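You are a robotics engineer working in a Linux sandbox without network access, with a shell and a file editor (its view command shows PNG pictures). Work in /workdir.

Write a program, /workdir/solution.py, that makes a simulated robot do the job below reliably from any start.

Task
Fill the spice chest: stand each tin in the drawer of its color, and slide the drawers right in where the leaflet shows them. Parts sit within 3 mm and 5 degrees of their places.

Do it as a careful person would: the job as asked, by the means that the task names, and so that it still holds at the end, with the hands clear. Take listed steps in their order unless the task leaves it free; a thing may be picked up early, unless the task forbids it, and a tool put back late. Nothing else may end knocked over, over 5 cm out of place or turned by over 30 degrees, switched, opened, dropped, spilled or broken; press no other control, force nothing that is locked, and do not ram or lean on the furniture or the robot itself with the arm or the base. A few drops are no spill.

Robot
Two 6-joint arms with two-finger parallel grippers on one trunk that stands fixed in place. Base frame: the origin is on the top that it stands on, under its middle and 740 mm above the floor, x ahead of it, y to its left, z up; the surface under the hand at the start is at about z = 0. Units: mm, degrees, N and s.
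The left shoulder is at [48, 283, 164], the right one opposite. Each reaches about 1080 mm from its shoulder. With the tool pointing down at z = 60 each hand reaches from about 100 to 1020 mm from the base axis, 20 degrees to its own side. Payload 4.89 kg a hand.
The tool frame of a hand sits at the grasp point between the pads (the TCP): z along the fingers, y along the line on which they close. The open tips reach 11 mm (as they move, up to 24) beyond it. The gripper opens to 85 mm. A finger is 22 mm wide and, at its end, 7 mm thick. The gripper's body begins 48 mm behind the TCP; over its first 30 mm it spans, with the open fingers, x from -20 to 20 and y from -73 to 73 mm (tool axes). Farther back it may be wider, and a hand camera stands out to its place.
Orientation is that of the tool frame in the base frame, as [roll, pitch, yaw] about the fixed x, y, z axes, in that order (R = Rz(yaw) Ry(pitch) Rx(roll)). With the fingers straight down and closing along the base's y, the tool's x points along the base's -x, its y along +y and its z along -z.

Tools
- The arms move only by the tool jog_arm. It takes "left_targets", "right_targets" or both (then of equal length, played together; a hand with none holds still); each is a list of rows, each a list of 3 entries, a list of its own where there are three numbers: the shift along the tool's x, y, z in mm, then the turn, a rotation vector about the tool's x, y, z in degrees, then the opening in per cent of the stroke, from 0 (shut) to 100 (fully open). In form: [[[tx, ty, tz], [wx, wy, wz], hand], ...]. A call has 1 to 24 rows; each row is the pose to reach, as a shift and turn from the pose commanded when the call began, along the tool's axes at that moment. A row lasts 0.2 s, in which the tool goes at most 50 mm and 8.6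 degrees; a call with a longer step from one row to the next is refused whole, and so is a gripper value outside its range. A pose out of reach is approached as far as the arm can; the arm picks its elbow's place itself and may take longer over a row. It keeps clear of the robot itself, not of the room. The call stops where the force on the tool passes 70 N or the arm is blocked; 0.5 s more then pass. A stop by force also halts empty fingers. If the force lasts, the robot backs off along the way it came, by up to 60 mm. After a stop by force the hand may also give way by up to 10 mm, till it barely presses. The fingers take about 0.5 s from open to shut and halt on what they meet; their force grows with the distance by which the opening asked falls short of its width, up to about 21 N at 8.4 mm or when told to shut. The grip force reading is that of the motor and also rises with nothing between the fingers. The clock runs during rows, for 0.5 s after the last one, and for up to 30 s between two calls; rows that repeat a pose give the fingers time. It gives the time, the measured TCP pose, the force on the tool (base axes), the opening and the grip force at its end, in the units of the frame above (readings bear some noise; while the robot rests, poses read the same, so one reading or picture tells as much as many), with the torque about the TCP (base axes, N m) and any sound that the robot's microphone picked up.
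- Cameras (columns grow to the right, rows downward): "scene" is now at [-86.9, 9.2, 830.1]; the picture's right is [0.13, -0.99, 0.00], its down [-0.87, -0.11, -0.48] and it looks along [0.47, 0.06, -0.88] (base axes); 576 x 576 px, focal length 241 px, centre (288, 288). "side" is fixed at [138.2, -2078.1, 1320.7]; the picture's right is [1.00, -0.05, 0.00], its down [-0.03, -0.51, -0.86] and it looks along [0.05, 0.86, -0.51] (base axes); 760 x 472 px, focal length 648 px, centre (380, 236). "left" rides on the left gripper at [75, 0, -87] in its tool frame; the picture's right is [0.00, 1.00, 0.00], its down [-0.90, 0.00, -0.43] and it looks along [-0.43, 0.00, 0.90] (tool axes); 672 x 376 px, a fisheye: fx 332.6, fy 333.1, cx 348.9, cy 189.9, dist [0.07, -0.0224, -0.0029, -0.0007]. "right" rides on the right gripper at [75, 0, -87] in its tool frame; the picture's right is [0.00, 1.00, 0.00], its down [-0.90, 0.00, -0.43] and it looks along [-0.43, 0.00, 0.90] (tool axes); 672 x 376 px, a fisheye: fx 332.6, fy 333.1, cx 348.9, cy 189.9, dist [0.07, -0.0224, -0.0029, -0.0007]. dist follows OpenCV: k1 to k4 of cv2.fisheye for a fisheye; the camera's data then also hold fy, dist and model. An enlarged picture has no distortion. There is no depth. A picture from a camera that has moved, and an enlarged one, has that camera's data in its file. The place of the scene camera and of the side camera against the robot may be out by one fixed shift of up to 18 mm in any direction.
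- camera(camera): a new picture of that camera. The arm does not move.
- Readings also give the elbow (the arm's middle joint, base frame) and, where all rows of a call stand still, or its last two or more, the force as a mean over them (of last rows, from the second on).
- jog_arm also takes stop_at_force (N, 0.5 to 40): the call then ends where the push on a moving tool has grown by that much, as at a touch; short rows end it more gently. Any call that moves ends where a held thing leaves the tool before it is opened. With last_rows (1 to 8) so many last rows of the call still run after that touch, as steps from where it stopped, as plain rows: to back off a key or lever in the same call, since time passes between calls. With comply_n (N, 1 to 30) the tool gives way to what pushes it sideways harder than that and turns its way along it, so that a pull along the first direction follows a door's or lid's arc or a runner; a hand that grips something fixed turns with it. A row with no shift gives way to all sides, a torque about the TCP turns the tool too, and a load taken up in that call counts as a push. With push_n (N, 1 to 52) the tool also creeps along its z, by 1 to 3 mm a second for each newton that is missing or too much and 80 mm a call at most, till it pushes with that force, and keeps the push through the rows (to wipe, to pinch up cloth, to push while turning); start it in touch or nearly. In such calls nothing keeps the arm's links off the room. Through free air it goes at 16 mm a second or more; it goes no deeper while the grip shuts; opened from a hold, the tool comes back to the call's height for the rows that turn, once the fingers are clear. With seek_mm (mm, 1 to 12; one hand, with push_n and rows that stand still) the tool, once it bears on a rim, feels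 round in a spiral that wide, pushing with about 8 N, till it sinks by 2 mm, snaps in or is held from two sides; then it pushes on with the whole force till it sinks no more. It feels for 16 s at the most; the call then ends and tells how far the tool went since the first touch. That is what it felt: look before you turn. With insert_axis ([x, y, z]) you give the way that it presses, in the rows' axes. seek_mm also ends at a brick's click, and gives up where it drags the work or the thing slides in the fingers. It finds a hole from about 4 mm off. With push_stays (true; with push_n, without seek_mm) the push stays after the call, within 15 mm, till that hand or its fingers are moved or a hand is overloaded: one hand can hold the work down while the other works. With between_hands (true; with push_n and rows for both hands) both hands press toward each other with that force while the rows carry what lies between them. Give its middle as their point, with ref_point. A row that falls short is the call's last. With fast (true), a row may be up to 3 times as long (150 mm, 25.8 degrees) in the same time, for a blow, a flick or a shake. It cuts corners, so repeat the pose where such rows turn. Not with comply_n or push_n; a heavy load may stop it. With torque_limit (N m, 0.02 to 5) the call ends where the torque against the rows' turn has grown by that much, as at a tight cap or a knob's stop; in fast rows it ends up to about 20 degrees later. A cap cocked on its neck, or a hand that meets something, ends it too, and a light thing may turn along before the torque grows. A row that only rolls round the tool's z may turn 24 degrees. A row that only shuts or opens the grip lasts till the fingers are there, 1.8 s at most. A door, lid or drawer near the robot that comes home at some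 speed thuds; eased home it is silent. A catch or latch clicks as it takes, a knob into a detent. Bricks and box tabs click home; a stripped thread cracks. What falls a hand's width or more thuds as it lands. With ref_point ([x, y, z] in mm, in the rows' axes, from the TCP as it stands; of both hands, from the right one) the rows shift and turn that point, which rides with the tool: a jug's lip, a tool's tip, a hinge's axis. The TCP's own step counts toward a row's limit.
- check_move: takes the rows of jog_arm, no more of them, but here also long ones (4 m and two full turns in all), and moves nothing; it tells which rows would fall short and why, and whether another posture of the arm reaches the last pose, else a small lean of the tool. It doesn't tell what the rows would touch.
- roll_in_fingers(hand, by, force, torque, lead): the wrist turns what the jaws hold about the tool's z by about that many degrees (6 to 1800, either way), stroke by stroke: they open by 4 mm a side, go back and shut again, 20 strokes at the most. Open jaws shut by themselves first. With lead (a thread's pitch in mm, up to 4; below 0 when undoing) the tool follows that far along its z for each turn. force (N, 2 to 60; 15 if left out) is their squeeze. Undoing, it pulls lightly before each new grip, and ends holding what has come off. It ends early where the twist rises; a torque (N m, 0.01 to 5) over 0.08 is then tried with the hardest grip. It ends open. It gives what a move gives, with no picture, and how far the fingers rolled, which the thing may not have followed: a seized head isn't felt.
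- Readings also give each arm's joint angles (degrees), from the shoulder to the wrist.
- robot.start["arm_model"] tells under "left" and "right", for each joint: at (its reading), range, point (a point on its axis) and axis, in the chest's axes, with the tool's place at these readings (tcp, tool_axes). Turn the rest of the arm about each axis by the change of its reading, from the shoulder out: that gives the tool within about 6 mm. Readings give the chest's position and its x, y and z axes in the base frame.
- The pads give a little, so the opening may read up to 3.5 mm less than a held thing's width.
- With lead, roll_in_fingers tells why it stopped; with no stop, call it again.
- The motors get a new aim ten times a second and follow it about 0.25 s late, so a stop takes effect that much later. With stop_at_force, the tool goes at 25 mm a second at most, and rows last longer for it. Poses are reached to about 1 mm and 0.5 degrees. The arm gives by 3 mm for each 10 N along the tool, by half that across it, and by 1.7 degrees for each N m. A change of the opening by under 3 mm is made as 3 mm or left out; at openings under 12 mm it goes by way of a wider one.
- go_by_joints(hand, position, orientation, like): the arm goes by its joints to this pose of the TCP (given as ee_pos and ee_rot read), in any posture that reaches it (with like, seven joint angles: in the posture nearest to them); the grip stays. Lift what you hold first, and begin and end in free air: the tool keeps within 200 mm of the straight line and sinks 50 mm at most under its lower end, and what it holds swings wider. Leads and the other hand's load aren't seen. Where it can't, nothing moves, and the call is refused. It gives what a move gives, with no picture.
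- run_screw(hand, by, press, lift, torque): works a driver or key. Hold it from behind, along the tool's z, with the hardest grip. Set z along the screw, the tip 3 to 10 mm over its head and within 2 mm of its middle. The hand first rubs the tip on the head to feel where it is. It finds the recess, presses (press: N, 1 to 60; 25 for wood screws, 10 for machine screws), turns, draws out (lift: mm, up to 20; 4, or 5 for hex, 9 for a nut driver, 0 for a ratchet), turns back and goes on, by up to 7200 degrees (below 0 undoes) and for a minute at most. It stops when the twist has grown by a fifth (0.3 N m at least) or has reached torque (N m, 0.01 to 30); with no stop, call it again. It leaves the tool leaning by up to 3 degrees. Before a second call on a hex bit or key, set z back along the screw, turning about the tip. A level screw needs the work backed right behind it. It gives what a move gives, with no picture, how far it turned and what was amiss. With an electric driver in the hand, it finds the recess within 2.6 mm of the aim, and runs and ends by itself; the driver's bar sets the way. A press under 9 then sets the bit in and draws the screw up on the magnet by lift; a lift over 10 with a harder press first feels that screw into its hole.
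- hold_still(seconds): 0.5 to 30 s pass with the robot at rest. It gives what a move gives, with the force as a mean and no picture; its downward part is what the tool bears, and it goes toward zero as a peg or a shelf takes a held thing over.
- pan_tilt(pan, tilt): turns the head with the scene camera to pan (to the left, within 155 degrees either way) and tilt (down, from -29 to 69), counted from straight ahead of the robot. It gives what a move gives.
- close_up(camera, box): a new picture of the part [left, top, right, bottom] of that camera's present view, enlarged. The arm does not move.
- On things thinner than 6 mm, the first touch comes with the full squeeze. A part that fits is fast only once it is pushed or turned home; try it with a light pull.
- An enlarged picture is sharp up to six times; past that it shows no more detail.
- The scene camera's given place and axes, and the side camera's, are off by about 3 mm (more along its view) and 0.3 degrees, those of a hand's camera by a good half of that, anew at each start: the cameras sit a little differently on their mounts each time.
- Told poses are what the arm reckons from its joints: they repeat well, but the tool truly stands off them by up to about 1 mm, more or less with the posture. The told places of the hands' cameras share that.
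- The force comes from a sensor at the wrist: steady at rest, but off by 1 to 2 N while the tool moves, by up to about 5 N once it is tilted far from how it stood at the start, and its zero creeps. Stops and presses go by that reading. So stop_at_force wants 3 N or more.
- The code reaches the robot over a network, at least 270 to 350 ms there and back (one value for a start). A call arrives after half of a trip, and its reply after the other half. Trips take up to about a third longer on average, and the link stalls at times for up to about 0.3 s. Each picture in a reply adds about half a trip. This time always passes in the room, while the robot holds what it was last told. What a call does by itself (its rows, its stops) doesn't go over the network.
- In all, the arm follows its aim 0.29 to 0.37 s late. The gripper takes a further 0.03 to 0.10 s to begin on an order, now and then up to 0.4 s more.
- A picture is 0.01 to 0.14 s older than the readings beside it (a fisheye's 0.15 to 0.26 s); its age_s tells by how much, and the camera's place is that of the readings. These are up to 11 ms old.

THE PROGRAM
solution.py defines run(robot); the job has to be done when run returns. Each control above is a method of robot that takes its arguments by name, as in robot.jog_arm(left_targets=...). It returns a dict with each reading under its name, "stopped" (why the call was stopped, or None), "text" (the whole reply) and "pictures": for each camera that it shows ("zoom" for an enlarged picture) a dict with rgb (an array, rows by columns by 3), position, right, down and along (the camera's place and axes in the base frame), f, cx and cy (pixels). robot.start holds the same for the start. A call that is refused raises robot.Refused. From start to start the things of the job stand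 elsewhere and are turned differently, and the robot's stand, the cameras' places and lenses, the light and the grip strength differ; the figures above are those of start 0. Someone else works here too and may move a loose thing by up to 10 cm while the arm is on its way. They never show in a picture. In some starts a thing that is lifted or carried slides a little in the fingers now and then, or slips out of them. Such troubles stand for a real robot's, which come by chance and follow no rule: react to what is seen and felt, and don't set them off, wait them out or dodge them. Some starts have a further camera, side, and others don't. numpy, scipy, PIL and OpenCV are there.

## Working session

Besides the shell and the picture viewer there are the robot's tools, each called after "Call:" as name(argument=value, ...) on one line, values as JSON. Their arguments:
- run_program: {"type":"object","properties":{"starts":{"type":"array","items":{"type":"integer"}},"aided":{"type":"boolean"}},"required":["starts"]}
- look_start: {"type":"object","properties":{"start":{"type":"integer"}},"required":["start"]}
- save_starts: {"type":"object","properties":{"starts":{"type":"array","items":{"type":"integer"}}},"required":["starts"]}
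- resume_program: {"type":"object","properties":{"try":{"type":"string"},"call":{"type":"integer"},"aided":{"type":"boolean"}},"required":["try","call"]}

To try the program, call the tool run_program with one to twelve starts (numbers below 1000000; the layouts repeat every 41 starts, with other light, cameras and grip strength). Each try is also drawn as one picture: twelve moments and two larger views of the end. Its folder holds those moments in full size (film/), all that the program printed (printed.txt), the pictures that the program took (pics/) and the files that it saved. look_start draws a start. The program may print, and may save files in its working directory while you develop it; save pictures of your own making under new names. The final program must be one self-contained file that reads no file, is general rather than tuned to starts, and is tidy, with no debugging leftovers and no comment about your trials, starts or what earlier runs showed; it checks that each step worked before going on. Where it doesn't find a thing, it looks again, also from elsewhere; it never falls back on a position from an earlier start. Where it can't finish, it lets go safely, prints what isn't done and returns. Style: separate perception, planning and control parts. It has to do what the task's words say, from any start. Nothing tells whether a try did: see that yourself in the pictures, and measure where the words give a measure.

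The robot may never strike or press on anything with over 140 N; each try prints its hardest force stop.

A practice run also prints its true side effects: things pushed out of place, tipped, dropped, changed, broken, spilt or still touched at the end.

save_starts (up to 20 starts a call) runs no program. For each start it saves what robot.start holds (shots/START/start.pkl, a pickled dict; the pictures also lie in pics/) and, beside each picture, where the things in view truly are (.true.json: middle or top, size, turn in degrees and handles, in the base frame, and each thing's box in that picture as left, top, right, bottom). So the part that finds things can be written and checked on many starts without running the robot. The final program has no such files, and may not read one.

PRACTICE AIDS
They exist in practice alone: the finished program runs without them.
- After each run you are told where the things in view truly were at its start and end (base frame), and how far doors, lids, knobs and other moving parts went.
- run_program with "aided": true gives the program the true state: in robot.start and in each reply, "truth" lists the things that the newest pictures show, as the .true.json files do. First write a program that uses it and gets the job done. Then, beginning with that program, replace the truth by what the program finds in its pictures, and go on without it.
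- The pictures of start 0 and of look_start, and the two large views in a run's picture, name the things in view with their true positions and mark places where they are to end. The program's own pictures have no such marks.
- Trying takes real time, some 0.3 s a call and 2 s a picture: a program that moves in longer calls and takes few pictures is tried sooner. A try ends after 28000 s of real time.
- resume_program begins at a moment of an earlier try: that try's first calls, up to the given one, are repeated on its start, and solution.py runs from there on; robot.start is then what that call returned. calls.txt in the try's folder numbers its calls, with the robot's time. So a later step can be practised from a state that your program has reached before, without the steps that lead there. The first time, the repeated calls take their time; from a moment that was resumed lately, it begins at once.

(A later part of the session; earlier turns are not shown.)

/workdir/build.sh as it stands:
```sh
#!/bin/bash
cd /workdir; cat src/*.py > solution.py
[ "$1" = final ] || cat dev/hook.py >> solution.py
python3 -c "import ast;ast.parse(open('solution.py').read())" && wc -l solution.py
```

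Call:
run_program(starts=[6000,6001,6002,6003,6004,6005,6006,6007,6008,6009,6010,6011], aided=false)

```text
start 6000: the program ran to its end; ended at 662 s after 291 calls; force stops 0; side effects: none; picture: runs/021_start6000/film.png
truly, at the start (base frame, mm): red spice drawer middle [246.0, -190.0, 43.0], turned -90.0 degrees; cinnamon tin middle [370.0, 250.0, 36.0], turned 141.0 degrees; yellow spice drawer middle [264.0, 202.0, 43.0], turned 33.0 degrees; ginger tin middle [408.0, -282.0, 36.0], turned 6.0 degrees; blue spice drawer middle [255.0, -309.0, 43.0], turned 59.0 degrees; cloves tin middle [379.0, 180.0, 36.0], turned -90.0 degrees; green spice drawer middle [170.0, -96.0, 39.0], turned -106.0 degrees; nutmeg tin middle [192.0, 311.0, 36.0], turned -60.0 degrees; cream spice drawer middle [149.0, 76.0, 29.0], turned 8.0 degrees; allspice tin middle [389.0, -180.0, 36.0], turned -90.0 degrees; spice chest middle [409.0, 0.0, 107.0], turned -90.0 degrees; spice chest leaflet middle [652.0, -345.0, 133.0], turned -90.0 degrees; birch pastry board middle [349.0, 0.0, 7.0], turned -90.0 degrees
truly, at the end (base frame, mm): red spice drawer middle [391.0, 63.0, 71.0], turned -90.0 degrees; cinnamon tin middle [398.0, 64.0, 68.0], turned 89.0 degrees; yellow spice drawer middle [391.0, -1.0, 71.0], turned -90.0 degrees; ginger tin middle [399.0, -1.0, 68.0], turned -90.0 degrees; blue spice drawer middle [391.0, -64.0, 71.0], turned -90.0 degrees; cloves tin middle [400.0, -63.0, 68.0], turned 89.0 degrees; green spice drawer middle [431.0, 31.0, 134.0], turned -90.0 degrees; nutmeg tin middle [439.0, 30.0, 131.0], turned -90.0 degrees; cream spice drawer middle [431.0, -33.0, 134.0], turned -90.0 degrees; allspice tin middle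 [440.0, -33.0, 131.0], turned 89.0 degrees; spice chest middle [409.0, 0.0, 107.0], turned -90.0 degrees; birch pastry board middle [349.0, 0.0, 7.0], turned -90.0 degrees
All five drawers are filled and in.

start 6001: the program ran to its end; ended at 797 s after 365 calls; force stops 0; side effects: none; picture: runs/021_start6001/film.png
truly, at the start (base frame, mm): red spice drawer middle [167.0, -91.0, 38.0], turned 88.0 degrees; cinnamon tin middle [343.0, 440.0, 36.0], turned 120.0 degrees; yellow spice drawer middle [246.0, 290.0, 43.0], turned -90.0 degrees; ginger tin middle [282.0, -168.0, 36.0], turned 138.0 degrees; blue spice drawer middle [161.0, -211.0, 36.0], turned 19.0 degrees; cloves tin middle [396.0, 316.0, 36.0], turned 93.0 degrees; green spice drawer middle [147.0, 78.0, 35.0], turned 52.0 degrees; nutmeg tin middle [227.0, 364.0, 36.0], turned -40.0 degrees; cream spice drawer middle [267.0, 191.0, 43.0], turned -155.0 degrees; allspice tin middle [360.0, -80.0, 36.0], turned -120.0 degrees; spice chest middle [409.0, 100.0, 107.0], turned -90.0 degrees; birch pastry board middle [349.0, 100.0, 7.0], turned -90.0 degrees; spice chest leaflet middle [638.0, -191.0, 133.0], turned -87.0 degrees
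truly, at the end (base frame, mm): red spice drawer middle [391.0, 162.0, 71.0], turned -90.0 degrees; cinnamon tin middle [400.0, 161.0, 68.0], turned 90.0 degrees; yellow spice drawer middle [391.0, 99.0, 71.0], turned -90.0 degrees; ginger tin middle [401.0, 99.0, 68.0], turned 90.0 degrees; blue spice drawer middle [391.0, 36.0, 71.0], turned -90.0 degrees; cloves tin middle [399.0, 36.0, 68.0], turned 90.0 degrees; green spice drawer middle [431.0, 131.0, 134.0], turned -90.0 degrees; nutmeg tin middle [440.0, 130.0, 131.0], turned -90.0 degrees; cream spice drawer middle [431.0, 67.0, 134.0], turned -90.0 degrees; allspice tin middle [440.0, 67.0, 131.0], turned -89.0 degrees; spice chest middle [409.0, 100.0, 107.0], turned -90.0 degrees; birch pastry board middle [349.0, 100.0, 7.0], turned -90.0 degrees
truly, parts that move: red gift box left inner wall turns from 90 (shut) to 0 (open) degrees: 0 at the start, 0 to 0 on the way, 0 at the end
Red tin: the red tin slipped out of the fingers.
All five drawers are filled and in.

start 6002: the program ran to its end; ended at 758 s after 342 calls; force stops 0; side effects: none; picture: runs/021_start6002/film.png
truly, at the start (base frame, mm): red spice drawer middle [271.0, -182.0, 43.0], turned 57.0 degrees; cinnamon tin middle [327.0, 300.0, 36.0], turned 8.0 degrees; yellow spice drawer middle [166.0, 256.0, 37.0], turned -11.0 degrees; ginger tin middle [404.0, -263.0, 36.0], turned -120.0 degrees; blue spice drawer middle [262.0, -330.0, 43.0], turned 62.0 degrees; cloves tin middle [405.0, 229.0, 36.0], turned -26.0 degrees; green spice drawer middle [194.0, -35.0, 43.0], turned 48.0 degrees; nutmeg tin middle [259.0, 280.0, 36.0], turned -90.0 degrees; cream spice drawer middle [155.0, 108.0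, 36.0], turned -143.0 degrees; allspice tin middle [389.0, -180.0, 36.0], turned -90.0 degrees; spice chest middle [409.0, 0.0, 107.0], turned -90.0 degrees; birch pastry board middle [349.0, 0.0, 7.0], turned -90.0 degrees
truly, at the end (base frame, mm): red spice drawer middle [391.0, 62.0, 71.0], turned -90.0 degrees; cinnamon tin middle [400.0, 64.0, 68.0], turned -90.0 degrees; yellow spice drawer middle [391.0, -1.0, 71.0], turned -90.0 degrees; ginger tin middle [399.0, -2.0, 68.0], turned -90.0 degrees; blue spice drawer middle [391.0, -64.0, 71.0], turned -90.0 degrees; cloves tin middle [401.0, -63.0, 68.0], turned -89.0 degrees; green spice drawer middle [431.0, 31.0, 134.0], turned -90.0 degrees; nutmeg tin middle [440.0, 30.0, 131.0], turned -90.0 degrees; cream spice drawer middle [431.0, -32.0, 134.0], turned -90.0 degrees; allspice tin middle [440.0, -32.0, 131.0], turned -91.0 degrees; spice chest middle [409.0, 0.0, 107.0], turned -90.0 degrees; birch pastry board middle [349.0, 0.0, 7.0], turned -90.0 degrees
All five drawers are filled and in.

start 6003: the program ran to its end; ended at 799 s after 369 calls; force stops 0; side effects: none; picture: runs/021_start6003/film.png
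truly, at the start (base frame, mm): red spice drawer middle [211.0, -191.0, 43.0], turned 86.0 degrees; cinnamon tin middle [365.0, 267.0, 36.0], turned -157.0 degrees; yellow spice drawer middle [148.0, 205.0, 29.0], turned 71.0 degrees; ginger tin middle [347.0, -254.0, 36.0], turned -68.0 degrees; blue spice drawer middle [155.0, -280.0, 36.0], turned -123.0 degrees; cloves tin middle [340.0, 188.0, 36.0], turned 54.0 degrees; green spice drawer middle [159.0, -21.0, 35.0], turned 178.0 degrees; nutmeg tin middle [196.0, 343.0, 36.0], turned 172.0 degrees; cream spice drawer middle [166.0, 82.0, 38.0], turned 112.0 degrees; allspice tin middle [389.0, -180.0, 36.0], turned -90.0 degrees; spice chest middle [409.0, 0.0, 107.0], turned -90.0 degrees; birch pastry board middle [349.0, 0.0, 7.0], turned -90.0 degrees; spice chest leaflet middle [639.0, -257.0, 133.0], turned -89.0 degrees
truly, at the end (base frame, mm): red spice drawer middle [391.0, 62.0, 71.0], turned -90.0 degrees; cinnamon tin middle [400.0, 64.0, 68.0], turned -90.0 degrees; yellow spice drawer middle [391.0, -1.0, 71.0], turned -90.0 degrees; ginger tin middle [400.0, -1.0, 68.0], turned -90.0 degrees; blue spice drawer middle [391.0, -64.0, 71.0], turned -90.0 degrees; cloves tin middle [399.0, -65.0, 68.0], turned 90.0 degrees; green spice drawer middle [431.0, 31.0, 134.0], turned -90.0 degrees; nutmeg tin middle [440.0, 30.0, 131.0], turned -90.0 degrees; cream spice drawer middle [431.0, -32.0, 134.0], turned -90.0 degrees; allspice tin middle [440.0, -32.0, 131.0], turned -90.0 degrees; spice chest middle [409.0, 0.0, 107.0], turned -90.0 degrees; birch pastry board middle [349.0, 0.0, 7.0], turned -90.0 degrees
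All five drawers are filled and in.

start 6004: the program ran to its end; ended at 871 s after 399 calls; force stops 0; side effects: none; picture: runs/021_start6004/film.png
truly, at the start (base frame, mm): red spice drawer middle [148.0, -199.0, 35.0], turned 36.0 degrees; cinnamon tin middle [349.0, 260.0, 36.0], turned -90.0 degrees; yellow spice drawer middle [148.0, 181.0, 29.0], turned 2.0 degrees; ginger tin middle [351.0, -265.0, 36.0], turned -150.0 degrees; blue spice drawer middle [172.0, -368.0, 38.0], turned -179.0 degrees; cloves tin middle [344.0, 164.0, 36.0], turned 176.0 degrees; green spice drawer middle [202.0, -78.0, 43.0], turned -7.0 degrees; nutmeg tin middle [245.0, 259.0, 36.0], turned -64.0 degrees; cream spice drawer middle [166.0, 63.0, 38.0], turned -124.0 degrees; allspice tin middle [389.0, -180.0, 36.0], turned -90.0 degrees; spice chest leaflet middle [625.0, -319.0, 133.0], turned -89.0 degrees; spice chest middle [409.0, 0.0, 107.0], turned -90.0 degrees; birch pastry board middle [349.0, 0.0, 7.0], turned -90.0 degrees
truly, at the end (base frame, mm): red spice drawer middle [391.0, 62.0, 71.0], turned -90.0 degrees; cinnamon tin middle [398.0, 62.0, 68.0], turned -89.0 degrees; yellow spice drawer middle [391.0, -1.0, 71.0], turned -90.0 degrees; ginger tin middle [400.0, -2.0, 68.0], turned -90.0 degrees; blue spice drawer middle [391.0, -65.0, 71.0], turned -90.0 degrees; cloves tin middle [399.0, -66.0, 68.0], turned 90.0 degrees; green spice drawer middle [431.0, 31.0, 134.0], turned -90.0 degrees; nutmeg tin middle [439.0, 31.0, 131.0], turned -91.0 degrees; cream spice drawer middle [431.0, -33.0, 134.0], turned -90.0 degrees; allspice tin middle [440.0, -33.0, 131.0], turned -90.0 degrees; spice chest middle [409.0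, 0.0, 107.0], turned -90.0 degrees; birch pastry board middle [349.0, 0.0, 7.0], turned -90.0 degrees
truly, parts that move: red gift box left inner wall turns from 90 (shut) to 0 (open) degrees: 0 at the start, 0 to 0 on the way, 0 at the end
All five drawers are filled and in.

start 6005: the program ran to its end; ended at 683 s after 311 calls; force stops 0; side effects: none; picture: runs/021_start6005/film.png
truly, at the start (base frame, mm): red spice drawer middle [225.0, -93.0, 43.0], turned -15.0 degrees; cinnamon tin middle [344.0, 412.0, 36.0], turned -4.0 degrees; yellow spice drawer middle [229.0, 288.0, 43.0], turned -117.0 degrees; ginger tin middle [369.0, -160.0, 36.0], turned -90.0 degrees; blue spice drawer middle [260.0, -206.0, 43.0], turned -87.0 degrees; cloves tin middle [416.0, 300.0, 36.0], turned -115.0 degrees; green spice drawer middle [153.0, 86.0, 35.0], turned -103.0 degrees; nutmeg tin middle [246.0, 409.0, 36.0], turned -66.0 degrees; cream spice drawer middle [158.0, 172.0, 36.0], turned -79.0 degrees; allspice tin middle [400.0, -81.0, 36.0], turned -157.0 degrees; spice chest leaflet middle [650.0, -174.0, 133.0], turned -90.0 degrees; spice chest middle [409.0, 100.0, 107.0], turned -90.0 degrees; birch pastry board middle [349.0, 100.0, 7.0], turned -90.0 degrees
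truly, at the end (base frame, mm): red spice drawer middle [391.0, 162.0, 71.0], turned -90.0 degrees; cinnamon tin middle [400.0, 162.0, 68.0], turned -90.0 degrees; yellow spice drawer middle [391.0, 99.0, 71.0], turned -90.0 degrees; ginger tin middle [399.0, 100.0, 68.0], turned -89.0 degrees; blue spice drawer middle [391.0, 36.0, 71.0], turned -90.0 degrees; cloves tin middle [400.0, 36.0, 68.0], turned -91.0 degrees; green spice drawer middle [431.0, 131.0, 134.0], turned -90.0 degrees; nutmeg tin middle [439.0, 130.0, 131.0], turned -91.0 degrees; cream spice drawer middle [431.0, 68.0, 134.0], turned -90.0 degrees; allspice tin middle [439.0, 68.0, 131.0], turned -91.0 degrees; spice chest middle [409.0, 100.0, 107.0], turned -90.0 degrees; birch pastry board middle [349.0, 100.0, 7.0], turned -90.0 degrees
Yellow tin: the yellow tin slipped out of the fingers.
All five drawers are filled and in.

start 6006: the program ran to its end; ended at 724 s after 322 calls; force stops 0; side effects: none; picture: runs/021_start6006/film.png
truly, at the start (base frame, mm): red spice drawer middle [155.0, -34.0, 34.0], turned 180.0 degrees; cinnamon tin middle [348.0, 432.0, 36.0], turned -45.0 degrees; yellow spice drawer middle [246.0, 340.0, 43.0], turned -90.0 degrees; ginger tin middle [381.0, -128.0, 36.0], turned -46.0 degrees; blue spice drawer middle [248.0, -189.0, 43.0], turned 142.0 degrees; cloves tin middle [346.0, 320.0, 36.0], turned 58.0 degrees; green spice drawer middle [254.0, 54.0, 43.0], turned -149.0 degrees; nutmeg tin middle [228.0, 450.0, 36.0], turned -125.0 degrees; cream spice drawer middle [153.0, 248.0, 29.0], turned -167.0 degrees; allspice tin middle [389.0, -30.0, 36.0], turned -90.0 degrees; spice chest leaflet middle [626.0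, -196.0, 133.0], turned -90.0 degrees; spice chest middle [409.0, 150.0, 107.0], turned -90.0 degrees; birch pastry board middle [349.0, 150.0, 7.0], turned -90.0 degrees
truly, at the end (base frame, mm): red spice drawer middle [391.0, 213.0, 71.0], turned -90.0 degrees; cinnamon tin middle [400.0, 213.0, 68.0], turned -91.0 degrees; yellow spice drawer middle [391.0, 149.0, 71.0], turned -90.0 degrees; ginger tin middle [400.0, 149.0, 68.0], turned -90.0 degrees; blue spice drawer middle [391.0, 86.0, 71.0], turned -90.0 degrees; cloves tin middle [401.0, 85.0, 68.0], turned 90.0 degrees; green spice drawer middle [431.0, 181.0, 134.0], turned -90.0 degrees; nutmeg tin middle [440.0, 181.0, 131.0], turned -91.0 degrees; cream spice drawer middle [431.0, 118.0, 134.0], turned -90.0 degrees; allspice tin middle [440.0, 118.0, 131.0], turned -91.0 degrees; spice chest middle [409.0, 150.0, 107.0], turned -90.0 degrees; birch pastry board middle [349.0, 150.0, 7.0], turned -90.0 degrees
truly, parts that move: red gift box left inner wall turns from 90 (shut) to 0 (open) degrees: 0 at the start, 0 to 0 on the way, 0 at the end
Red tin: there is no free way for the arm.
No way was found to go on with the red drawer.
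All five drawers are filled and in.

start 6007: the program ran to its end; ended at 758 s after 351 calls; force stops 0; side effects: none; picture: runs/021_start6007/film.png
truly, at the start (base frame, mm): red spice drawer middle [221.0, -55.0, 43.0], turned -168.0 degrees; cinnamon tin middle [349.0, 360.0, 36.0], turned -90.0 degrees; yellow spice drawer middle [165.0, 327.0, 37.0], turned -26.0 degrees; ginger tin middle [339.0, -159.0, 36.0], turned 152.0 degrees; blue spice drawer middle [157.0, -221.0, 36.0], turned -14.0 degrees; cloves tin middle [337.0, 295.0, 36.0], turned 86.0 degrees; green spice drawer middle [197.0, 54.0, 43.0], turned -71.0 degrees; nutmeg tin middle [195.0, 436.0, 36.0], turned -139.0 degrees; cream spice drawer middle [279.0, 180.0, 43.0], turned -14.0 degrees; allspice tin middle [389.0, -80.0, 36.0], turned -90.0 degrees; spice chest leaflet middle [640.0, -145.0, 133.0], turned -89.0 degrees; spice chest middle [409.0, 100.0, 107.0], turned -90.0 degrees; birch pastry board middle [349.0, 100.0, 7.0], turned -90.0 degrees
truly, at the end (base frame, mm): red spice drawer middle [391.0, 163.0, 71.0], turned -90.0 degrees; cinnamon tin middle [399.0, 162.0, 68.0], turned -91.0 degrees; yellow spice drawer middle [391.0, 99.0, 71.0], turned -90.0 degrees; ginger tin middle [398.0, 99.0, 68.0], turned 89.0 degrees; blue spice drawer middle [391.0, 36.0, 71.0], turned -90.0 degrees; cloves tin middle [399.0, 36.0, 68.0], turned 90.0 degrees; green spice drawer middle [431.0, 131.0, 134.0], turned -90.0 degrees; nutmeg tin middle [441.0, 131.0, 131.0], turned -90.0 degrees; cream spice drawer middle [431.0, 67.0, 134.0], turned -90.0 degrees; allspice tin middle [440.0, 67.0, 131.0], turned -90.0 degrees; spice chest middle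 [409.0, 100.0, 107.0], turned -90.0 degrees; birch pastry board middle [349.0, 100.0, 7.0], turned -90.0 degrees
truly, parts that move: red gift box left inner wall turns from 90 (shut) to 0 (open) degrees: 0 at the start, 0 to 0 on the way, 0 at the end
Green tin: the green tin did not come down as far as it should.
All five drawers are filled and in.

start 6008: the program ran to its end; ended at 779 s after 346 calls; force stops 0; side effects: none; picture: runs/021_start6008/film.png
truly, at the start (base frame, mm): red spice drawer middle [174.0, -132.0, 40.0], turned 136.0 degrees; cinnamon tin middle [349.0, 393.0, 36.0], turned 6.0 degrees; yellow spice drawer middle [148.0, 286.0, 35.0], turned -111.0 degrees; ginger tin middle [386.0, -168.0, 36.0], turned 171.0 degrees; blue spice drawer middle [279.0, -254.0, 43.0], turned -122.0 degrees; cloves tin middle [347.0, 266.0, 36.0], turned -64.0 degrees; green spice drawer middle [231.0, 48.0, 43.0], turned 103.0 degrees; nutmeg tin middle [228.0, 406.0, 36.0], turned -70.0 degrees; cream spice drawer middle [199.0, 146.0, 43.0], turned 79.0 degrees; allspice tin middle [370.0, -105.0, 36.0], turned -91.0 degrees; spice chest middle [409.0, 100.0, 107.0], turned -90.0 degrees; spice chest leaflet middle [646.0, -207.0, 133.0], turned -92.0 degrees; birch pastry board middle [349.0, 100.0, 7.0], turned -90.0 degrees
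truly, at the end (base frame, mm): red spice drawer middle [391.0, 162.0, 71.0], turned -90.0 degrees; cinnamon tin middle [399.0, 162.0, 68.0], turned 90.0 degrees; yellow spice drawer middle [391.0, 99.0, 71.0], turned -90.0 degrees; ginger tin middle [400.0, 98.0, 68.0], turned 90.0 degrees; blue spice drawer middle [391.0, 36.0, 71.0], turned -90.0 degrees; cloves tin middle [400.0, 35.0, 68.0], turned -90.0 degrees; green spice drawer middle [431.0, 131.0, 134.0], turned -90.0 degrees; nutmeg tin middle [440.0, 132.0, 131.0], turned -91.0 degrees; cream spice drawer middle [431.0, 67.0, 134.0], turned -90.0 degrees; allspice tin middle [440.0, 67.0, 131.0], turned 90.0 degrees; spice chest middle [409.0, 100.0, 107.0], turned -90.0 degrees; birch pastry board middle [349.0, 100.0, 7.0], turned -90.0 degrees
truly, parts that move: red gift box left inner wall turns from 90 (shut) to 0 (open) degrees: 0 at the start, 0 to 0 on the way, 0 at the end
All five drawers are filled and in.

start 6009: the program ran to its end; ended at 928 s after 410 calls; force stops 0; side effects: none; picture: runs/021_start6009/film.png
truly, at the start (base frame, mm): red spice drawer middle [158.0, -8.0, 36.0], turned -153.0 degrees; cinnamon tin middle [370.0, 486.0, 36.0], turned 158.0 degrees; yellow spice drawer middle [237.0, 381.0, 43.0], turned -91.0 degrees; ginger tin middle [332.0, -118.0, 36.0], turned 131.0 degrees; blue spice drawer middle [196.0, -150.0, 43.0], turned -180.0 degrees; cloves tin middle [376.0, 377.0, 36.0], turned 17.0 degrees; green spice drawer middle [143.0, 105.0, 34.0], turned -53.0 degrees; nutmeg tin middle [269.0, 478.0, 36.0], turned 174.0 degrees; cream spice drawer middle [259.0, 263.0, 43.0], turned 80.0 degrees; allspice tin middle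 [389.0, -30.0, 36.0], turned -90.0 degrees; spice chest middle [409.0, 150.0, 107.0], turned -90.0 degrees; birch pastry board middle [349.0, 150.0, 7.0], turned -90.0 degrees; spice chest leaflet middle [644.0, -149.0, 133.0], turned -88.0 degrees
truly, at the end (base frame, mm): red spice drawer middle [391.0, 212.0, 71.0], turned -90.0 degrees; cinnamon tin middle [399.0, 212.0, 68.0], turned 89.0 degrees; yellow spice drawer middle [391.0, 149.0, 71.0], turned -90.0 degrees; ginger tin middle [400.0, 148.0, 68.0], turned 90.0 degrees; blue spice drawer middle [391.0, 85.0, 71.0], turned -90.0 degrees; cloves tin middle [401.0, 85.0, 68.0], turned 90.0 degrees; green spice drawer middle [431.0, 181.0, 134.0], turned -90.0 degrees; nutmeg tin middle [442.0, 181.0, 131.0], turned -89.0 degrees; cream spice drawer middle [431.0, 117.0, 134.0], turned -90.0 degrees; allspice tin middle [441.0, 117.0, 131.0], turned -90.0 degrees; spice chest middle [409.0, 150.0, 107.0], turned -90.0 degrees; birch pastry board middle [349.0, 150.0, 7.0], turned -90.0 degrees
Red tin: the red tin slipped out of the fingers.
Yellow drawer: the yellow drawer slipped out of the fingers.
Cream tin: the cream tin slipped out of the fingers.
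All five drawers are filled and in.

start 6010: the program ran to its end; ended at 652 s after 314 calls; force stops 0; side effects: none; picture: runs/021_start6010/film.png
truly, at the start (base frame, mm): red spice drawer middle [241.0, -88.0, 43.0], turned -120.0 degrees; cinnamon tin middle [309.0, 364.0, 36.0], turned -91.0 degrees; yellow spice drawer middle [246.0, 290.0, 43.0], turned -90.0 degrees; ginger tin middle [346.0, -143.0, 36.0], turned -147.0 degrees; blue spice drawer middle [162.0, -244.0, 38.0], turned -52.0 degrees; cloves tin middle [367.0, 258.0, 36.0], turned 90.0 degrees; green spice drawer middle [264.0, 8.0, 43.0], turned -86.0 degrees; nutmeg tin middle [251.0, 431.0, 36.0], turned 40.0 degrees; cream spice drawer middle [274.0, 140.0, 43.0], turned -161.0 degrees; allspice tin middle [406.0, -58.0, 36.0], turned 34.0 degrees; spice chest leaflet middle [630.0, -239.0, 133.0], turned -90.0 degrees; spice chest middle [409.0, 100.0, 107.0], turned -90.0 degrees; birch pastry board middle [349.0, 100.0, 7.0], turned -90.0 degrees
truly, at the end (base frame, mm): red spice drawer middle [391.0, 163.0, 71.0], turned -90.0 degrees; cinnamon tin middle [400.0, 163.0, 68.0], turned -92.0 degrees; yellow spice drawer middle [391.0, 99.0, 71.0], turned -90.0 degrees; ginger tin middle [400.0, 98.0, 68.0], turned -92.0 degrees; blue spice drawer middle [391.0, 35.0, 71.0], turned -90.0 degrees; cloves tin middle [399.0, 35.0, 68.0], turned 90.0 degrees; green spice drawer middle [431.0, 131.0, 134.0], turned -90.0 degrees; nutmeg tin middle [440.0, 130.0, 131.0], turned 90.0 degrees; cream spice drawer middle [431.0, 68.0, 134.0], turned -90.0 degrees; allspice tin middle [440.0, 66.0, 131.0], turned 90.0 degrees; spice chest middle [409.0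, 100.0, 107.0], turned -90.0 degrees; birch pastry board middle [349.0, 100.0, 7.0], turned -90.0 degrees
truly, parts that move: red gift box left inner wall turns from 90 (shut) to 0 (open) degrees: 0 at the start, 0 to 0 on the way, 0 at the end
Blue drawer: the blue drawer did not go in.
All five drawers are filled and in.

start 6011: the program ran to its end; ended at 822 s after 379 calls; force stops 0; side effects: none; picture: runs/021_start6011/film.png
truly, at the start (base frame, mm): red spice drawer middle [162.0, -127.0, 38.0], turned 110.0 degrees; cinnamon tin middle [330.0, 407.0, 36.0], turned -7.0 degrees; yellow spice drawer middle [257.0, 301.0, 43.0], turned -121.0 degrees; ginger tin middle [383.0, -143.0, 36.0], turned -69.0 degrees; blue spice drawer middle [177.0, -245.0, 40.0], turned -51.0 degrees; cloves tin middle [357.0, 287.0, 36.0], turned 108.0 degrees; green spice drawer middle [260.0, 11.0, 43.0], turned 73.0 degrees; nutmeg tin middle [161.0, 353.0, 22.0], turned 4.0 degrees; cream spice drawer middle [247.0, 179.0, 43.0], turned 15.0 degrees; allspice tin middle [389.0, -80.0, 36.0], turned -90.0 degrees; spice chest leaflet middle [637.0, -170.0, 133.0], turned -94.0 degrees; spice chest middle [409.0, 100.0, 107.0], turned -90.0 degrees; birch pastry board middle [349.0, 100.0, 7.0], turned -90.0 degrees
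truly, at the end (base frame, mm): red spice drawer middle [391.0, 163.0, 71.0], turned -90.0 degrees; cinnamon tin middle [400.0, 163.0, 68.0], turned -90.0 degrees; yellow spice drawer middle [391.0, 100.0, 71.0], turned -90.0 degrees; ginger tin middle [400.0, 101.0, 68.0], turned -91.0 degrees; blue spice drawer middle [391.0, 36.0, 71.0], turned -90.0 degrees; cloves tin middle [400.0, 36.0, 68.0], turned 89.0 degrees; green spice drawer middle [431.0, 131.0, 134.0], turned -90.0 degrees; nutmeg tin middle [440.0, 130.0, 131.0], turned 89.0 degrees; cream spice drawer middle [431.0, 67.0, 134.0], turned -90.0 degrees; allspice tin middle [440.0, 66.0, 131.0], turned -90.0 degrees; spice chest middle [409.0, 100.0, 107.0], turned -90.0 degrees; birch pastry board middle [349.0, 100.0, 7.0], turned -90.0 degrees
truly, parts that move: red gift box left inner wall turns from 90 (shut) to 0 (open) degrees: 0 at the start, 0 to 0 on the way, 0 at the end
Green tin: the green tin cannot go where it was meant to.
All five drawers are filled and in.
```

View /workdir/runs/021_start6006/film.png

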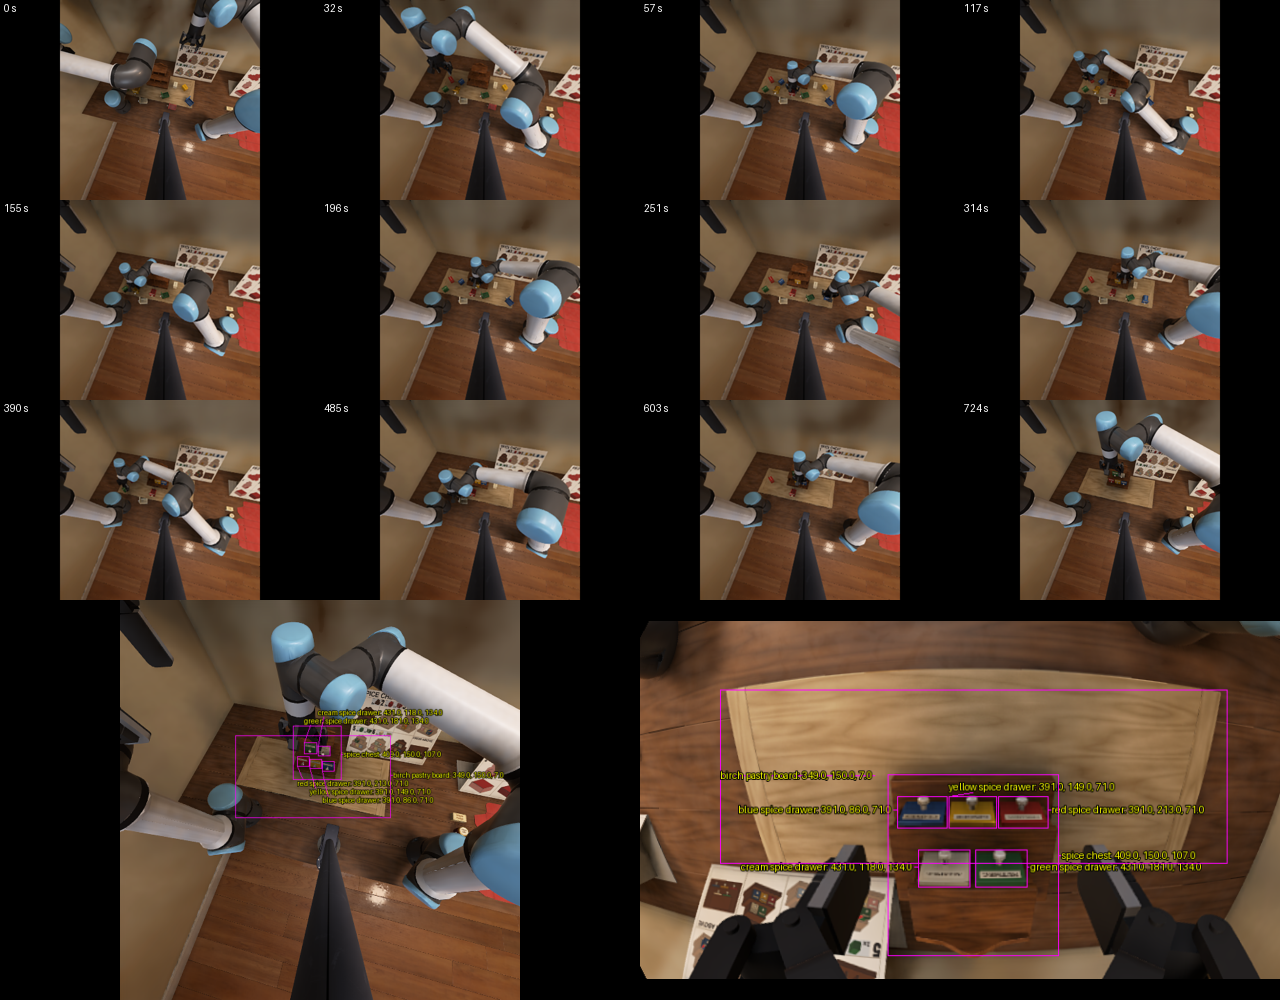

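```bash
cd /workdir; ls runs/021_start6006 runs/021_start6006/film; head -c 1500 shots/0/pics/000_right.true.json; echo; head -40 runs/021_start6006/calls.txt | cut -c1-150
```

```text
runs/021_start6006:
calls.txt
film
film.png
pics
printed.txt
solution.py

runs/021_start6006/film:
00_0s.png
01_32s.png
02_57s.png
03_117s.png
04_155s.png
05_196s.png
06_251s.png
07_314s.png
08_390s.png
09_485s.png
10_603s.png
11_724s.png
{"time_s": 0.0, "things": [{"name": "red spice drawer", "centre": [283.0, -184.0, 43.0], "size": [57.0, 89.0, 57.0], "yaw": -65.0, "tilt": 0, "foot_top_z": [14.0, 71.0], "box": [270, 0, 341, 75]}, {"name": "cinnamon tin", "centre": [327.0, 325.0, 36.0], "size": [38.0, 54.0, 44.0], "yaw": 95.0, "tilt": 0, "foot_top_z": [14.0, 58.0], "box": [609, 71, 653, 116]}, {"name": "yellow spice drawer", "centre": [142.0, 270.0, 29.0], "size": [57.0, 89.0, 57.0], "yaw": 131.0, "tilt": 0, "foot_top_z": [0.0, 57.0], "box": [573, -69, 656, 16]}, {"name": "ginger tin", "centre": [414.0, -224.0, 36.0], "size": [38.0, 54.0, 44.0], "yaw": 178.0, "tilt": 0, "foot_top_z": [14.0, 58.0], "box": [259, 117, 304, 154]}, {"name": "blue spice drawer", "centre": [155.0, -270.0, 36.0], "size": [57.0, 89.0, 57.0], "yaw": 152.0, "tilt": 19, "foot_top_z": [-1.0, 73.0], "box": [194, -85, 276, -16]}, {"name": "cloves tin", "centre": [319.0, 210.0, 36.0], "size": [38.0, 54.0, 44.0], "yaw": 22.0, "tilt": 0, "foot_top_z": [14.0, 58.0], "box": [555, 56, 606, 103]}, {"name": "green spice drawer", "centre": [162.0, -48.0, 38.0], "size": [57.0, 89.0, 57.0], "yaw": 118.0, "tilt": 11, "foot_top_z": [-1.0, 76.0], "box": [380, -90, 459, -19]}, {"name": "nutmeg tin", "centre": [196.0, 394.0, 36.0], "size": [38.0, 54.0, 44.0], "yaw": -139.0, "tilt": 0, "foot_top_z": [14.0, 58.0], "box": [638, -10, 692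, 53]}, {"name": "cream spice drawer", "centre": [165.0, 133.0, 37.0], "size": [57.0, 89.0, 57.0], "yaw": -142.0, "tilt": 14,
1 2.5 s jog_arm
2 8.4 s jog_arm
3 10.4 s jog_arm
4 10.7 s close_up
5 13.1 s jog_arm
6 13.4 s close_up
7 15.8 s jog_arm
8 16.2 s close_up
9 18.8 s jog_arm
10 19.1 s close_up
11 32.3 s jog_arm
12 36.1 s jog_arm
13 36.5 s close_up
14 38.0 s jog_arm
15 42.3 s jog_arm
16 44.5 s jog_arm
17 46.7 s jog_arm
18 50.5 s jog_arm
19 50.9 s close_up
20 54.2 s jog_arm
21 57.4 s jog_arm
22 57.7 s close_up
23 60.4 s jog_arm
24 62.9 s jog_arm
25 64.4 s jog_arm
26 66.4 s jog_arm
27 66.7 s close_up
28 69.7 s jog_arm
29 72.6 s jog_arm
30 72.9 s close_up
31 74.7 s jog_arm
32 79.0 s jog_arm
33 80.6 s jog_arm
34 82.8 s jog_arm
35 117.2 s jog_arm
36 118.9 s jog_arm
37 120.8 s jog_arm
38 122.6 s jog_arm
39 127.3 s jog_arm
40 127.6 s close_up
```

```bash
cd /workdir && cp solution.py /workdir/dev/final_021.py && ./build.sh && cat dev/seat.py
```

```text
2301 solution.py
"true offset of each tin in its drawer over time (mm from centre along, across; deg)"
import sys; sys.path.insert(0,'/workdir/dev')
from rep import *
for r in sys.argv[1:]:
  for d in sorted(glob.glob(f'/workdir/runs/{r}*')):
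    print(d.split('/')[-1])
    for c in S.LEAFLET:
        out=[]
        for i,rec in enumerate(recs(d)):
            t,w=rec['truth'].get(c+' tin'),rec['truth'].get(c+' drawer')
            if t and w and np.linalg.norm(np.subtract(t['centre'],w['centre']))<16:
                o=S.turn(-(w['yaw']+90)*S.Z)@np.subtract(t['centre'],w['centre'])
                p=rec['after'][c+' drawer'][0],rec['after'][c+' tin'][0]
                e=(S.inverse(p[0]@S.TIN_SEAT)@p[1])[0,3] if p[0] is not None and p[1] is not None else np.nan
                s=f"{o[0]-9.5:.1f}({e:.1f})"+('h' if rec['held']==c+' drawer' else '')
                if not out or out[-1][1]!=s: out.append((i,s))
        print('  ',c,' '.join(f'#{i}:{s}' for i,s in out[:9]))
```

Call:
run_program(starts=[6000,6004,6006,6007,6010,6011], aided=true)

```text
start 6000: the program ran to its end; ended at 840 s after 380 calls; force stops 0; side effects: none; picture: runs/022_start6000/film.png
truly, at the start (base frame, mm): red spice drawer middle [246.0, -190.0, 43.0], turned -90.0 degrees; cinnamon tin middle [370.0, 250.0, 36.0], turned 141.0 degrees; yellow spice drawer middle [264.0, 202.0, 43.0], turned 33.0 degrees; ginger tin middle [408.0, -282.0, 36.0], turned 6.0 degrees; blue spice drawer middle [255.0, -309.0, 43.0], turned 59.0 degrees; cloves tin middle [379.0, 180.0, 36.0], turned -90.0 degrees; green spice drawer middle [170.0, -96.0, 39.0], turned -106.0 degrees; nutmeg tin middle [192.0, 311.0, 36.0], turned -60.0 degrees; cream spice drawer middle [149.0, 76.0, 29.0], turned 8.0 degrees; allspice tin middle [389.0, -180.0, 36.0], turned -90.0 degrees; spice chest middle [409.0, 0.0, 107.0], turned -90.0 degrees; spice chest leaflet middle [652.0, -345.0, 133.0], turned -90.0 degrees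; birch pastry board middle [349.0, 0.0, 7.0], turned -90.0 degrees
truly, at the end (base frame, mm): red spice drawer middle [391.0, 62.0, 71.0], turned -90.0 degrees; cinnamon tin middle [399.0, 63.0, 68.0], turned 90.0 degrees; yellow spice drawer middle [391.0, -1.0, 71.0], turned -90.0 degrees; ginger tin middle [398.0, -1.0, 68.0], turned -90.0 degrees; blue spice drawer middle [391.0, -64.0, 71.0], turned -90.0 degrees; cloves tin middle [399.0, -65.0, 68.0], turned 91.0 degrees; green spice drawer middle [431.0, 31.0, 134.0], turned -90.0 degrees; nutmeg tin middle [440.0, 31.0, 131.0], turned -91.0 degrees; cream spice drawer middle [431.0, -32.0, 134.0], turned -90.0 degrees; allspice tin middle [439.0, -32.0, 131.0], turned 90.0 degrees; spice chest middle [409.0, 0.0, 107.0], turned -90.0 degrees; birch pastry board middle [349.0, 0.0, 7.0], turned -90.0 degrees
Red tin: the fingers did not close on the red tin as they should.
All five drawers are filled and in.

start 6004: the program ran to its end; ended at 805 s after 360 calls; force stops 0; side effects: none; picture: runs/022_start6004/film.png
truly, at the start (base frame, mm): red spice drawer middle [148.0, -199.0, 35.0], turned 36.0 degrees; cinnamon tin middle [349.0, 260.0, 36.0], turned -90.0 degrees; yellow spice drawer middle [148.0, 181.0, 29.0], turned 2.0 degrees; ginger tin middle [351.0, -265.0, 36.0], turned -150.0 degrees; blue spice drawer middle [172.0, -368.0, 38.0], turned -179.0 degrees; cloves tin middle [344.0, 164.0, 36.0], turned 176.0 degrees; green spice drawer middle [202.0, -78.0, 43.0], turned -7.0 degrees; nutmeg tin middle [245.0, 259.0, 36.0], turned -64.0 degrees; cream spice drawer middle [166.0, 63.0, 38.0], turned -124.0 degrees; allspice tin middle [389.0,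 -180.0, 36.0], turned -90.0 degrees; spice chest leaflet middle [625.0, -319.0, 133.0], turned -89.0 degrees; spice chest middle [409.0, 0.0, 107.0], turned -90.0 degrees; birch pastry board middle [349.0, 0.0, 7.0], turned -90.0 degrees
truly, at the end (base frame, mm): red spice drawer middle [391.0, 62.0, 71.0], turned -90.0 degrees; cinnamon tin middle [399.0, 62.0, 68.0], turned -90.0 degrees; yellow spice drawer middle [391.0, -1.0, 71.0], turned -90.0 degrees; ginger tin middle [400.0, -1.0, 68.0], turned -90.0 degrees; blue spice drawer middle [391.0, -64.0, 71.0], turned -90.0 degrees; cloves tin middle [398.0, -66.0, 68.0], turned 90.0 degrees; green spice drawer middle [431.0, 31.0, 134.0], turned -90.0 degrees; nutmeg tin middle [439.0, 32.0, 131.0], turned -91.0 degrees; cream spice drawer middle [250.0, -1.0, 43.0], turned -90.0 degrees; allspice tin middle [389.0, -180.0, 36.0], turned -90.0 degrees; spice chest middle [409.0, 0.0, 107.0], turned -90.0 degrees; birch pastry board middle [349.0, 0.0, 7.0], turned -90.0 degrees
truly, parts that move: red gift box left inner wall turns from 90 (shut) to 0 (open) degrees: 0 at the start, 0 to 0 on the way, 0 at the end
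No way was found to go on with the cream drawer.
No way was found to go on with the cream drawer.
Not done: cream.

start 6006: the program ran to its end; ended at 742 s after 326 calls; force stops 0; side effects: none; picture: runs/022_start6006/film.png
truly, at the start (base frame, mm): red spice drawer middle [155.0, -34.0, 34.0], turned 180.0 degrees; cinnamon tin middle [348.0, 432.0, 36.0], turned -45.0 degrees; yellow spice drawer middle [246.0, 340.0, 43.0], turned -90.0 degrees; ginger tin middle [381.0, -128.0, 36.0], turned -46.0 degrees; blue spice drawer middle [248.0, -189.0, 43.0], turned 142.0 degrees; cloves tin middle [346.0, 320.0, 36.0], turned 58.0 degrees; green spice drawer middle [254.0, 54.0, 43.0], turned -149.0 degrees; nutmeg tin middle [228.0, 450.0, 36.0], turned -125.0 degrees; cream spice drawer middle [153.0, 248.0, 29.0], turned -167.0 degrees; allspice tin middle [389.0, -30.0, 36.0], turned -90.0 degrees; spice chest leaflet middle [626.0, -196.0, 133.0], turned -90.0 degrees; spice chest middle [409.0, 150.0, 107.0], turned -90.0 degrees; birch pastry board middle [349.0, 150.0, 7.0], turned -90.0 degrees
truly, at the end (base frame, mm): red spice drawer middle [391.0, 213.0, 71.0], turned -90.0 degrees; cinnamon tin middle [400.0, 213.0, 68.0], turned -90.0 degrees; yellow spice drawer middle [391.0, 150.0, 71.0], turned -90.0 degrees; ginger tin middle [399.0, 150.0, 68.0], turned -91.0 degrees; blue spice drawer middle [391.0, 86.0, 71.0], turned -90.0 degrees; cloves tin middle [401.0, 86.0, 68.0], turned 89.0 degrees; green spice drawer middle [431.0, 181.0, 134.0], turned -90.0 degrees; nutmeg tin middle [440.0, 182.0, 131.0], turned -91.0 degrees; cream spice drawer middle [431.0, 117.0, 134.0], turned -90.0 degrees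; allspice tin middle [440.0, 118.0, 131.0], turned -91.0 degrees; spice chest middle [409.0, 150.0, 107.0], turned -90.0 degrees; birch pastry board middle [349.0, 150.0, 7.0], turned -90.0 degrees
truly, parts that move: red gift box left inner wall turns from 90 (shut) to 0 (open) degrees: 0 at the start, 0 to 0 on the way, 0 at the end
All five drawers are filled and in.

start 6007: the program ran to its end; ended at 795 s after 369 calls; force stops 0; side effects: none; picture: runs/022_start6007/film.png
truly, at the start (base frame, mm): red spice drawer middle [221.0, -55.0, 43.0], turned -168.0 degrees; cinnamon tin middle [349.0, 360.0, 36.0], turned -90.0 degrees; yellow spice drawer middle [165.0, 327.0, 37.0], turned -26.0 degrees; ginger tin middle [339.0, -159.0, 36.0], turned 152.0 degrees; blue spice drawer middle [157.0, -221.0, 36.0], turned -14.0 degrees; cloves tin middle [337.0, 295.0, 36.0], turned 86.0 degrees; green spice drawer middle [197.0, 54.0, 43.0], turned -71.0 degrees; nutmeg tin middle [195.0, 436.0, 36.0], turned -139.0 degrees; cream spice drawer middle [279.0, 180.0, 43.0], turned -14.0 degrees; allspice tin middle [389.0, -80.0, 36.0], turned -90.0 degrees; spice chest leaflet middle [640.0, -145.0, 133.0], turned -89.0 degrees; spice chest middle [409.0, 100.0, 107.0], turned -90.0 degrees; birch pastry board middle [349.0, 100.0, 7.0], turned -90.0 degrees
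truly, at the end (base frame, mm): red spice drawer middle [391.0, 163.0, 71.0], turned -90.0 degrees; cinnamon tin middle [399.0, 163.0, 68.0], turned -89.0 degrees; yellow spice drawer middle [391.0, 99.0, 71.0], turned -90.0 degrees; ginger tin middle [399.0, 99.0, 68.0], turned 90.0 degrees; blue spice drawer middle [391.0, 35.0, 71.0], turned -90.0 degrees; cloves tin middle [399.0, 36.0, 68.0], turned 89.0 degrees; green spice drawer middle [431.0, 131.0, 134.0], turned -90.0 degrees; nutmeg tin middle [441.0, 132.0, 131.0], turned -90.0 degrees; cream spice drawer middle [431.0, 67.0, 134.0], turned -90.0 degrees; allspice tin middle [440.0, 67.0, 131.0], turned -90.0 degrees; spice chest middle [409.0, 100.0, 107.0], turned -90.0 degrees; birch pastry board middle [349.0, 100.0, 7.0], turned -90.0 degrees
truly, parts that move: red gift box left inner wall turns from 90 (shut) to 0 (open) degrees: 0 at the start, 0 to 0 on the way, 0 at the end
Green tin: the green tin cannot go where it was meant to.
All five drawers are filled and in.

start 6010: the program ran to its end; ended at 620 s after 297 calls; force stops 0; side effects: none; picture: runs/022_start6010/film.png
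truly, at the start (base frame, mm): red spice drawer middle [241.0, -88.0, 43.0], turned -120.0 degrees; cinnamon tin middle [309.0, 364.0, 36.0], turned -91.0 degrees; yellow spice drawer middle [246.0, 290.0, 43.0], turned -90.0 degrees; ginger tin middle [346.0, -143.0, 36.0], turned -147.0 degrees; blue spice drawer middle [162.0, -244.0, 38.0], turned -52.0 degrees; cloves tin middle [367.0, 258.0, 36.0], turned 90.0 degrees; green spice drawer middle [264.0, 8.0, 43.0], turned -86.0 degrees; nutmeg tin middle [251.0, 431.0, 36.0], turned 40.0 degrees; cream spice drawer middle [274.0, 140.0, 43.0], turned -161.0 degrees; allspice tin middle [406.0, -58.0, 36.0], turned 34.0 degrees; spice chest leaflet middle [630.0, -239.0, 133.0], turned -90.0 degrees; spice chest middle [409.0, 100.0, 107.0], turned -90.0 degrees; birch pastry board middle [349.0, 100.0, 7.0], turned -90.0 degrees
truly, at the end (base frame, mm): red spice drawer middle [391.0, 162.0, 71.0], turned -90.0 degrees; cinnamon tin middle [401.0, 162.0, 68.0], turned -90.0 degrees; yellow spice drawer middle [391.0, 99.0, 71.0], turned -90.0 degrees; ginger tin middle [401.0, 98.0, 68.0], turned -90.0 degrees; blue spice drawer middle [391.0, 35.0, 71.0], turned -90.0 degrees; cloves tin middle [400.0, 36.0, 68.0], turned 90.0 degrees; green spice drawer middle [431.0, 131.0, 134.0], turned -90.0 degrees; nutmeg tin middle [440.0, 130.0, 131.0], turned 90.0 degrees; cream spice drawer middle [431.0, 67.0, 134.0], turned -90.0 degrees; allspice tin middle [440.0, 67.0, 131.0], turned 89.0 degrees; spice chest middle [409.0, 100.0, 107.0], turned -90.0 degrees; birch pastry board middle [349.0, 100.0, 7.0], turned -90.0 degrees
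truly, parts that move: red gift box left inner wall turns from 90 (shut) to 0 (open) degrees: 0 at the start, 0 to 0 on the way, 0 at the end
All five drawers are filled and in.

start 6011: the program ran to its end; ended at 905 s after 393 calls; force stops 0; side effects: none; picture: runs/022_start6011/film.png
truly, at the start (base frame, mm): red spice drawer middle [162.0, -127.0, 38.0], turned 110.0 degrees; cinnamon tin middle [330.0, 407.0, 36.0], turned -7.0 degrees; yellow spice drawer middle [257.0, 301.0, 43.0], turned -121.0 degrees; ginger tin middle [383.0, -143.0, 36.0], turned -69.0 degrees; blue spice drawer middle [177.0, -245.0, 40.0], turned -51.0 degrees; cloves tin middle [357.0, 287.0, 36.0], turned 108.0 degrees; green spice drawer middle [260.0, 11.0, 43.0], turned 73.0 degrees; nutmeg tin middle [161.0, 353.0, 22.0], turned 4.0 degrees; cream spice drawer middle [247.0, 179.0, 43.0], turned 15.0 degrees; allspice tin middle [389.0, -80.0, 36.0], turned -90.0 degrees; spice chest leaflet middle [637.0, -170.0, 133.0], turned -94.0 degrees; spice chest middle [409.0, 100.0, 107.0], turned -90.0 degrees; birch pastry board middle [349.0, 100.0, 7.0], turned -90.0 degrees
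truly, at the end (base frame, mm): red spice drawer middle [391.0, 163.0, 71.0], turned -90.0 degrees; cinnamon tin middle [400.0, 162.0, 68.0], turned 89.0 degrees; yellow spice drawer middle [391.0, 99.0, 71.0], turned -90.0 degrees; ginger tin middle [400.0, 99.0, 68.0], turned -90.0 degrees; blue spice drawer middle [391.0, 36.0, 71.0], turned -90.0 degrees; cloves tin middle [400.0, 36.0, 68.0], turned 89.0 degrees; green spice drawer middle [431.0, 131.0, 134.0], turned -90.0 degrees; nutmeg tin middle [440.0, 131.0, 131.0], turned -91.0 degrees; cream spice drawer middle [431.0, 68.0, 134.0], turned -90.0 degrees; allspice tin middle [440.0, 68.0, 131.0], turned -90.0 degrees; spice chest middle [409.0, 100.0, 107.0], turned -90.0 degrees; birch pastry board middle [349.0, 100.0, 7.0], turned -90.0 degrees
truly, parts that move: red gift box left inner wall turns from 90 (shut) to 0 (open) degrees: 0 at the start, 0 to 0 on the way, 0 at the end
All five drawers are filled and in.
```

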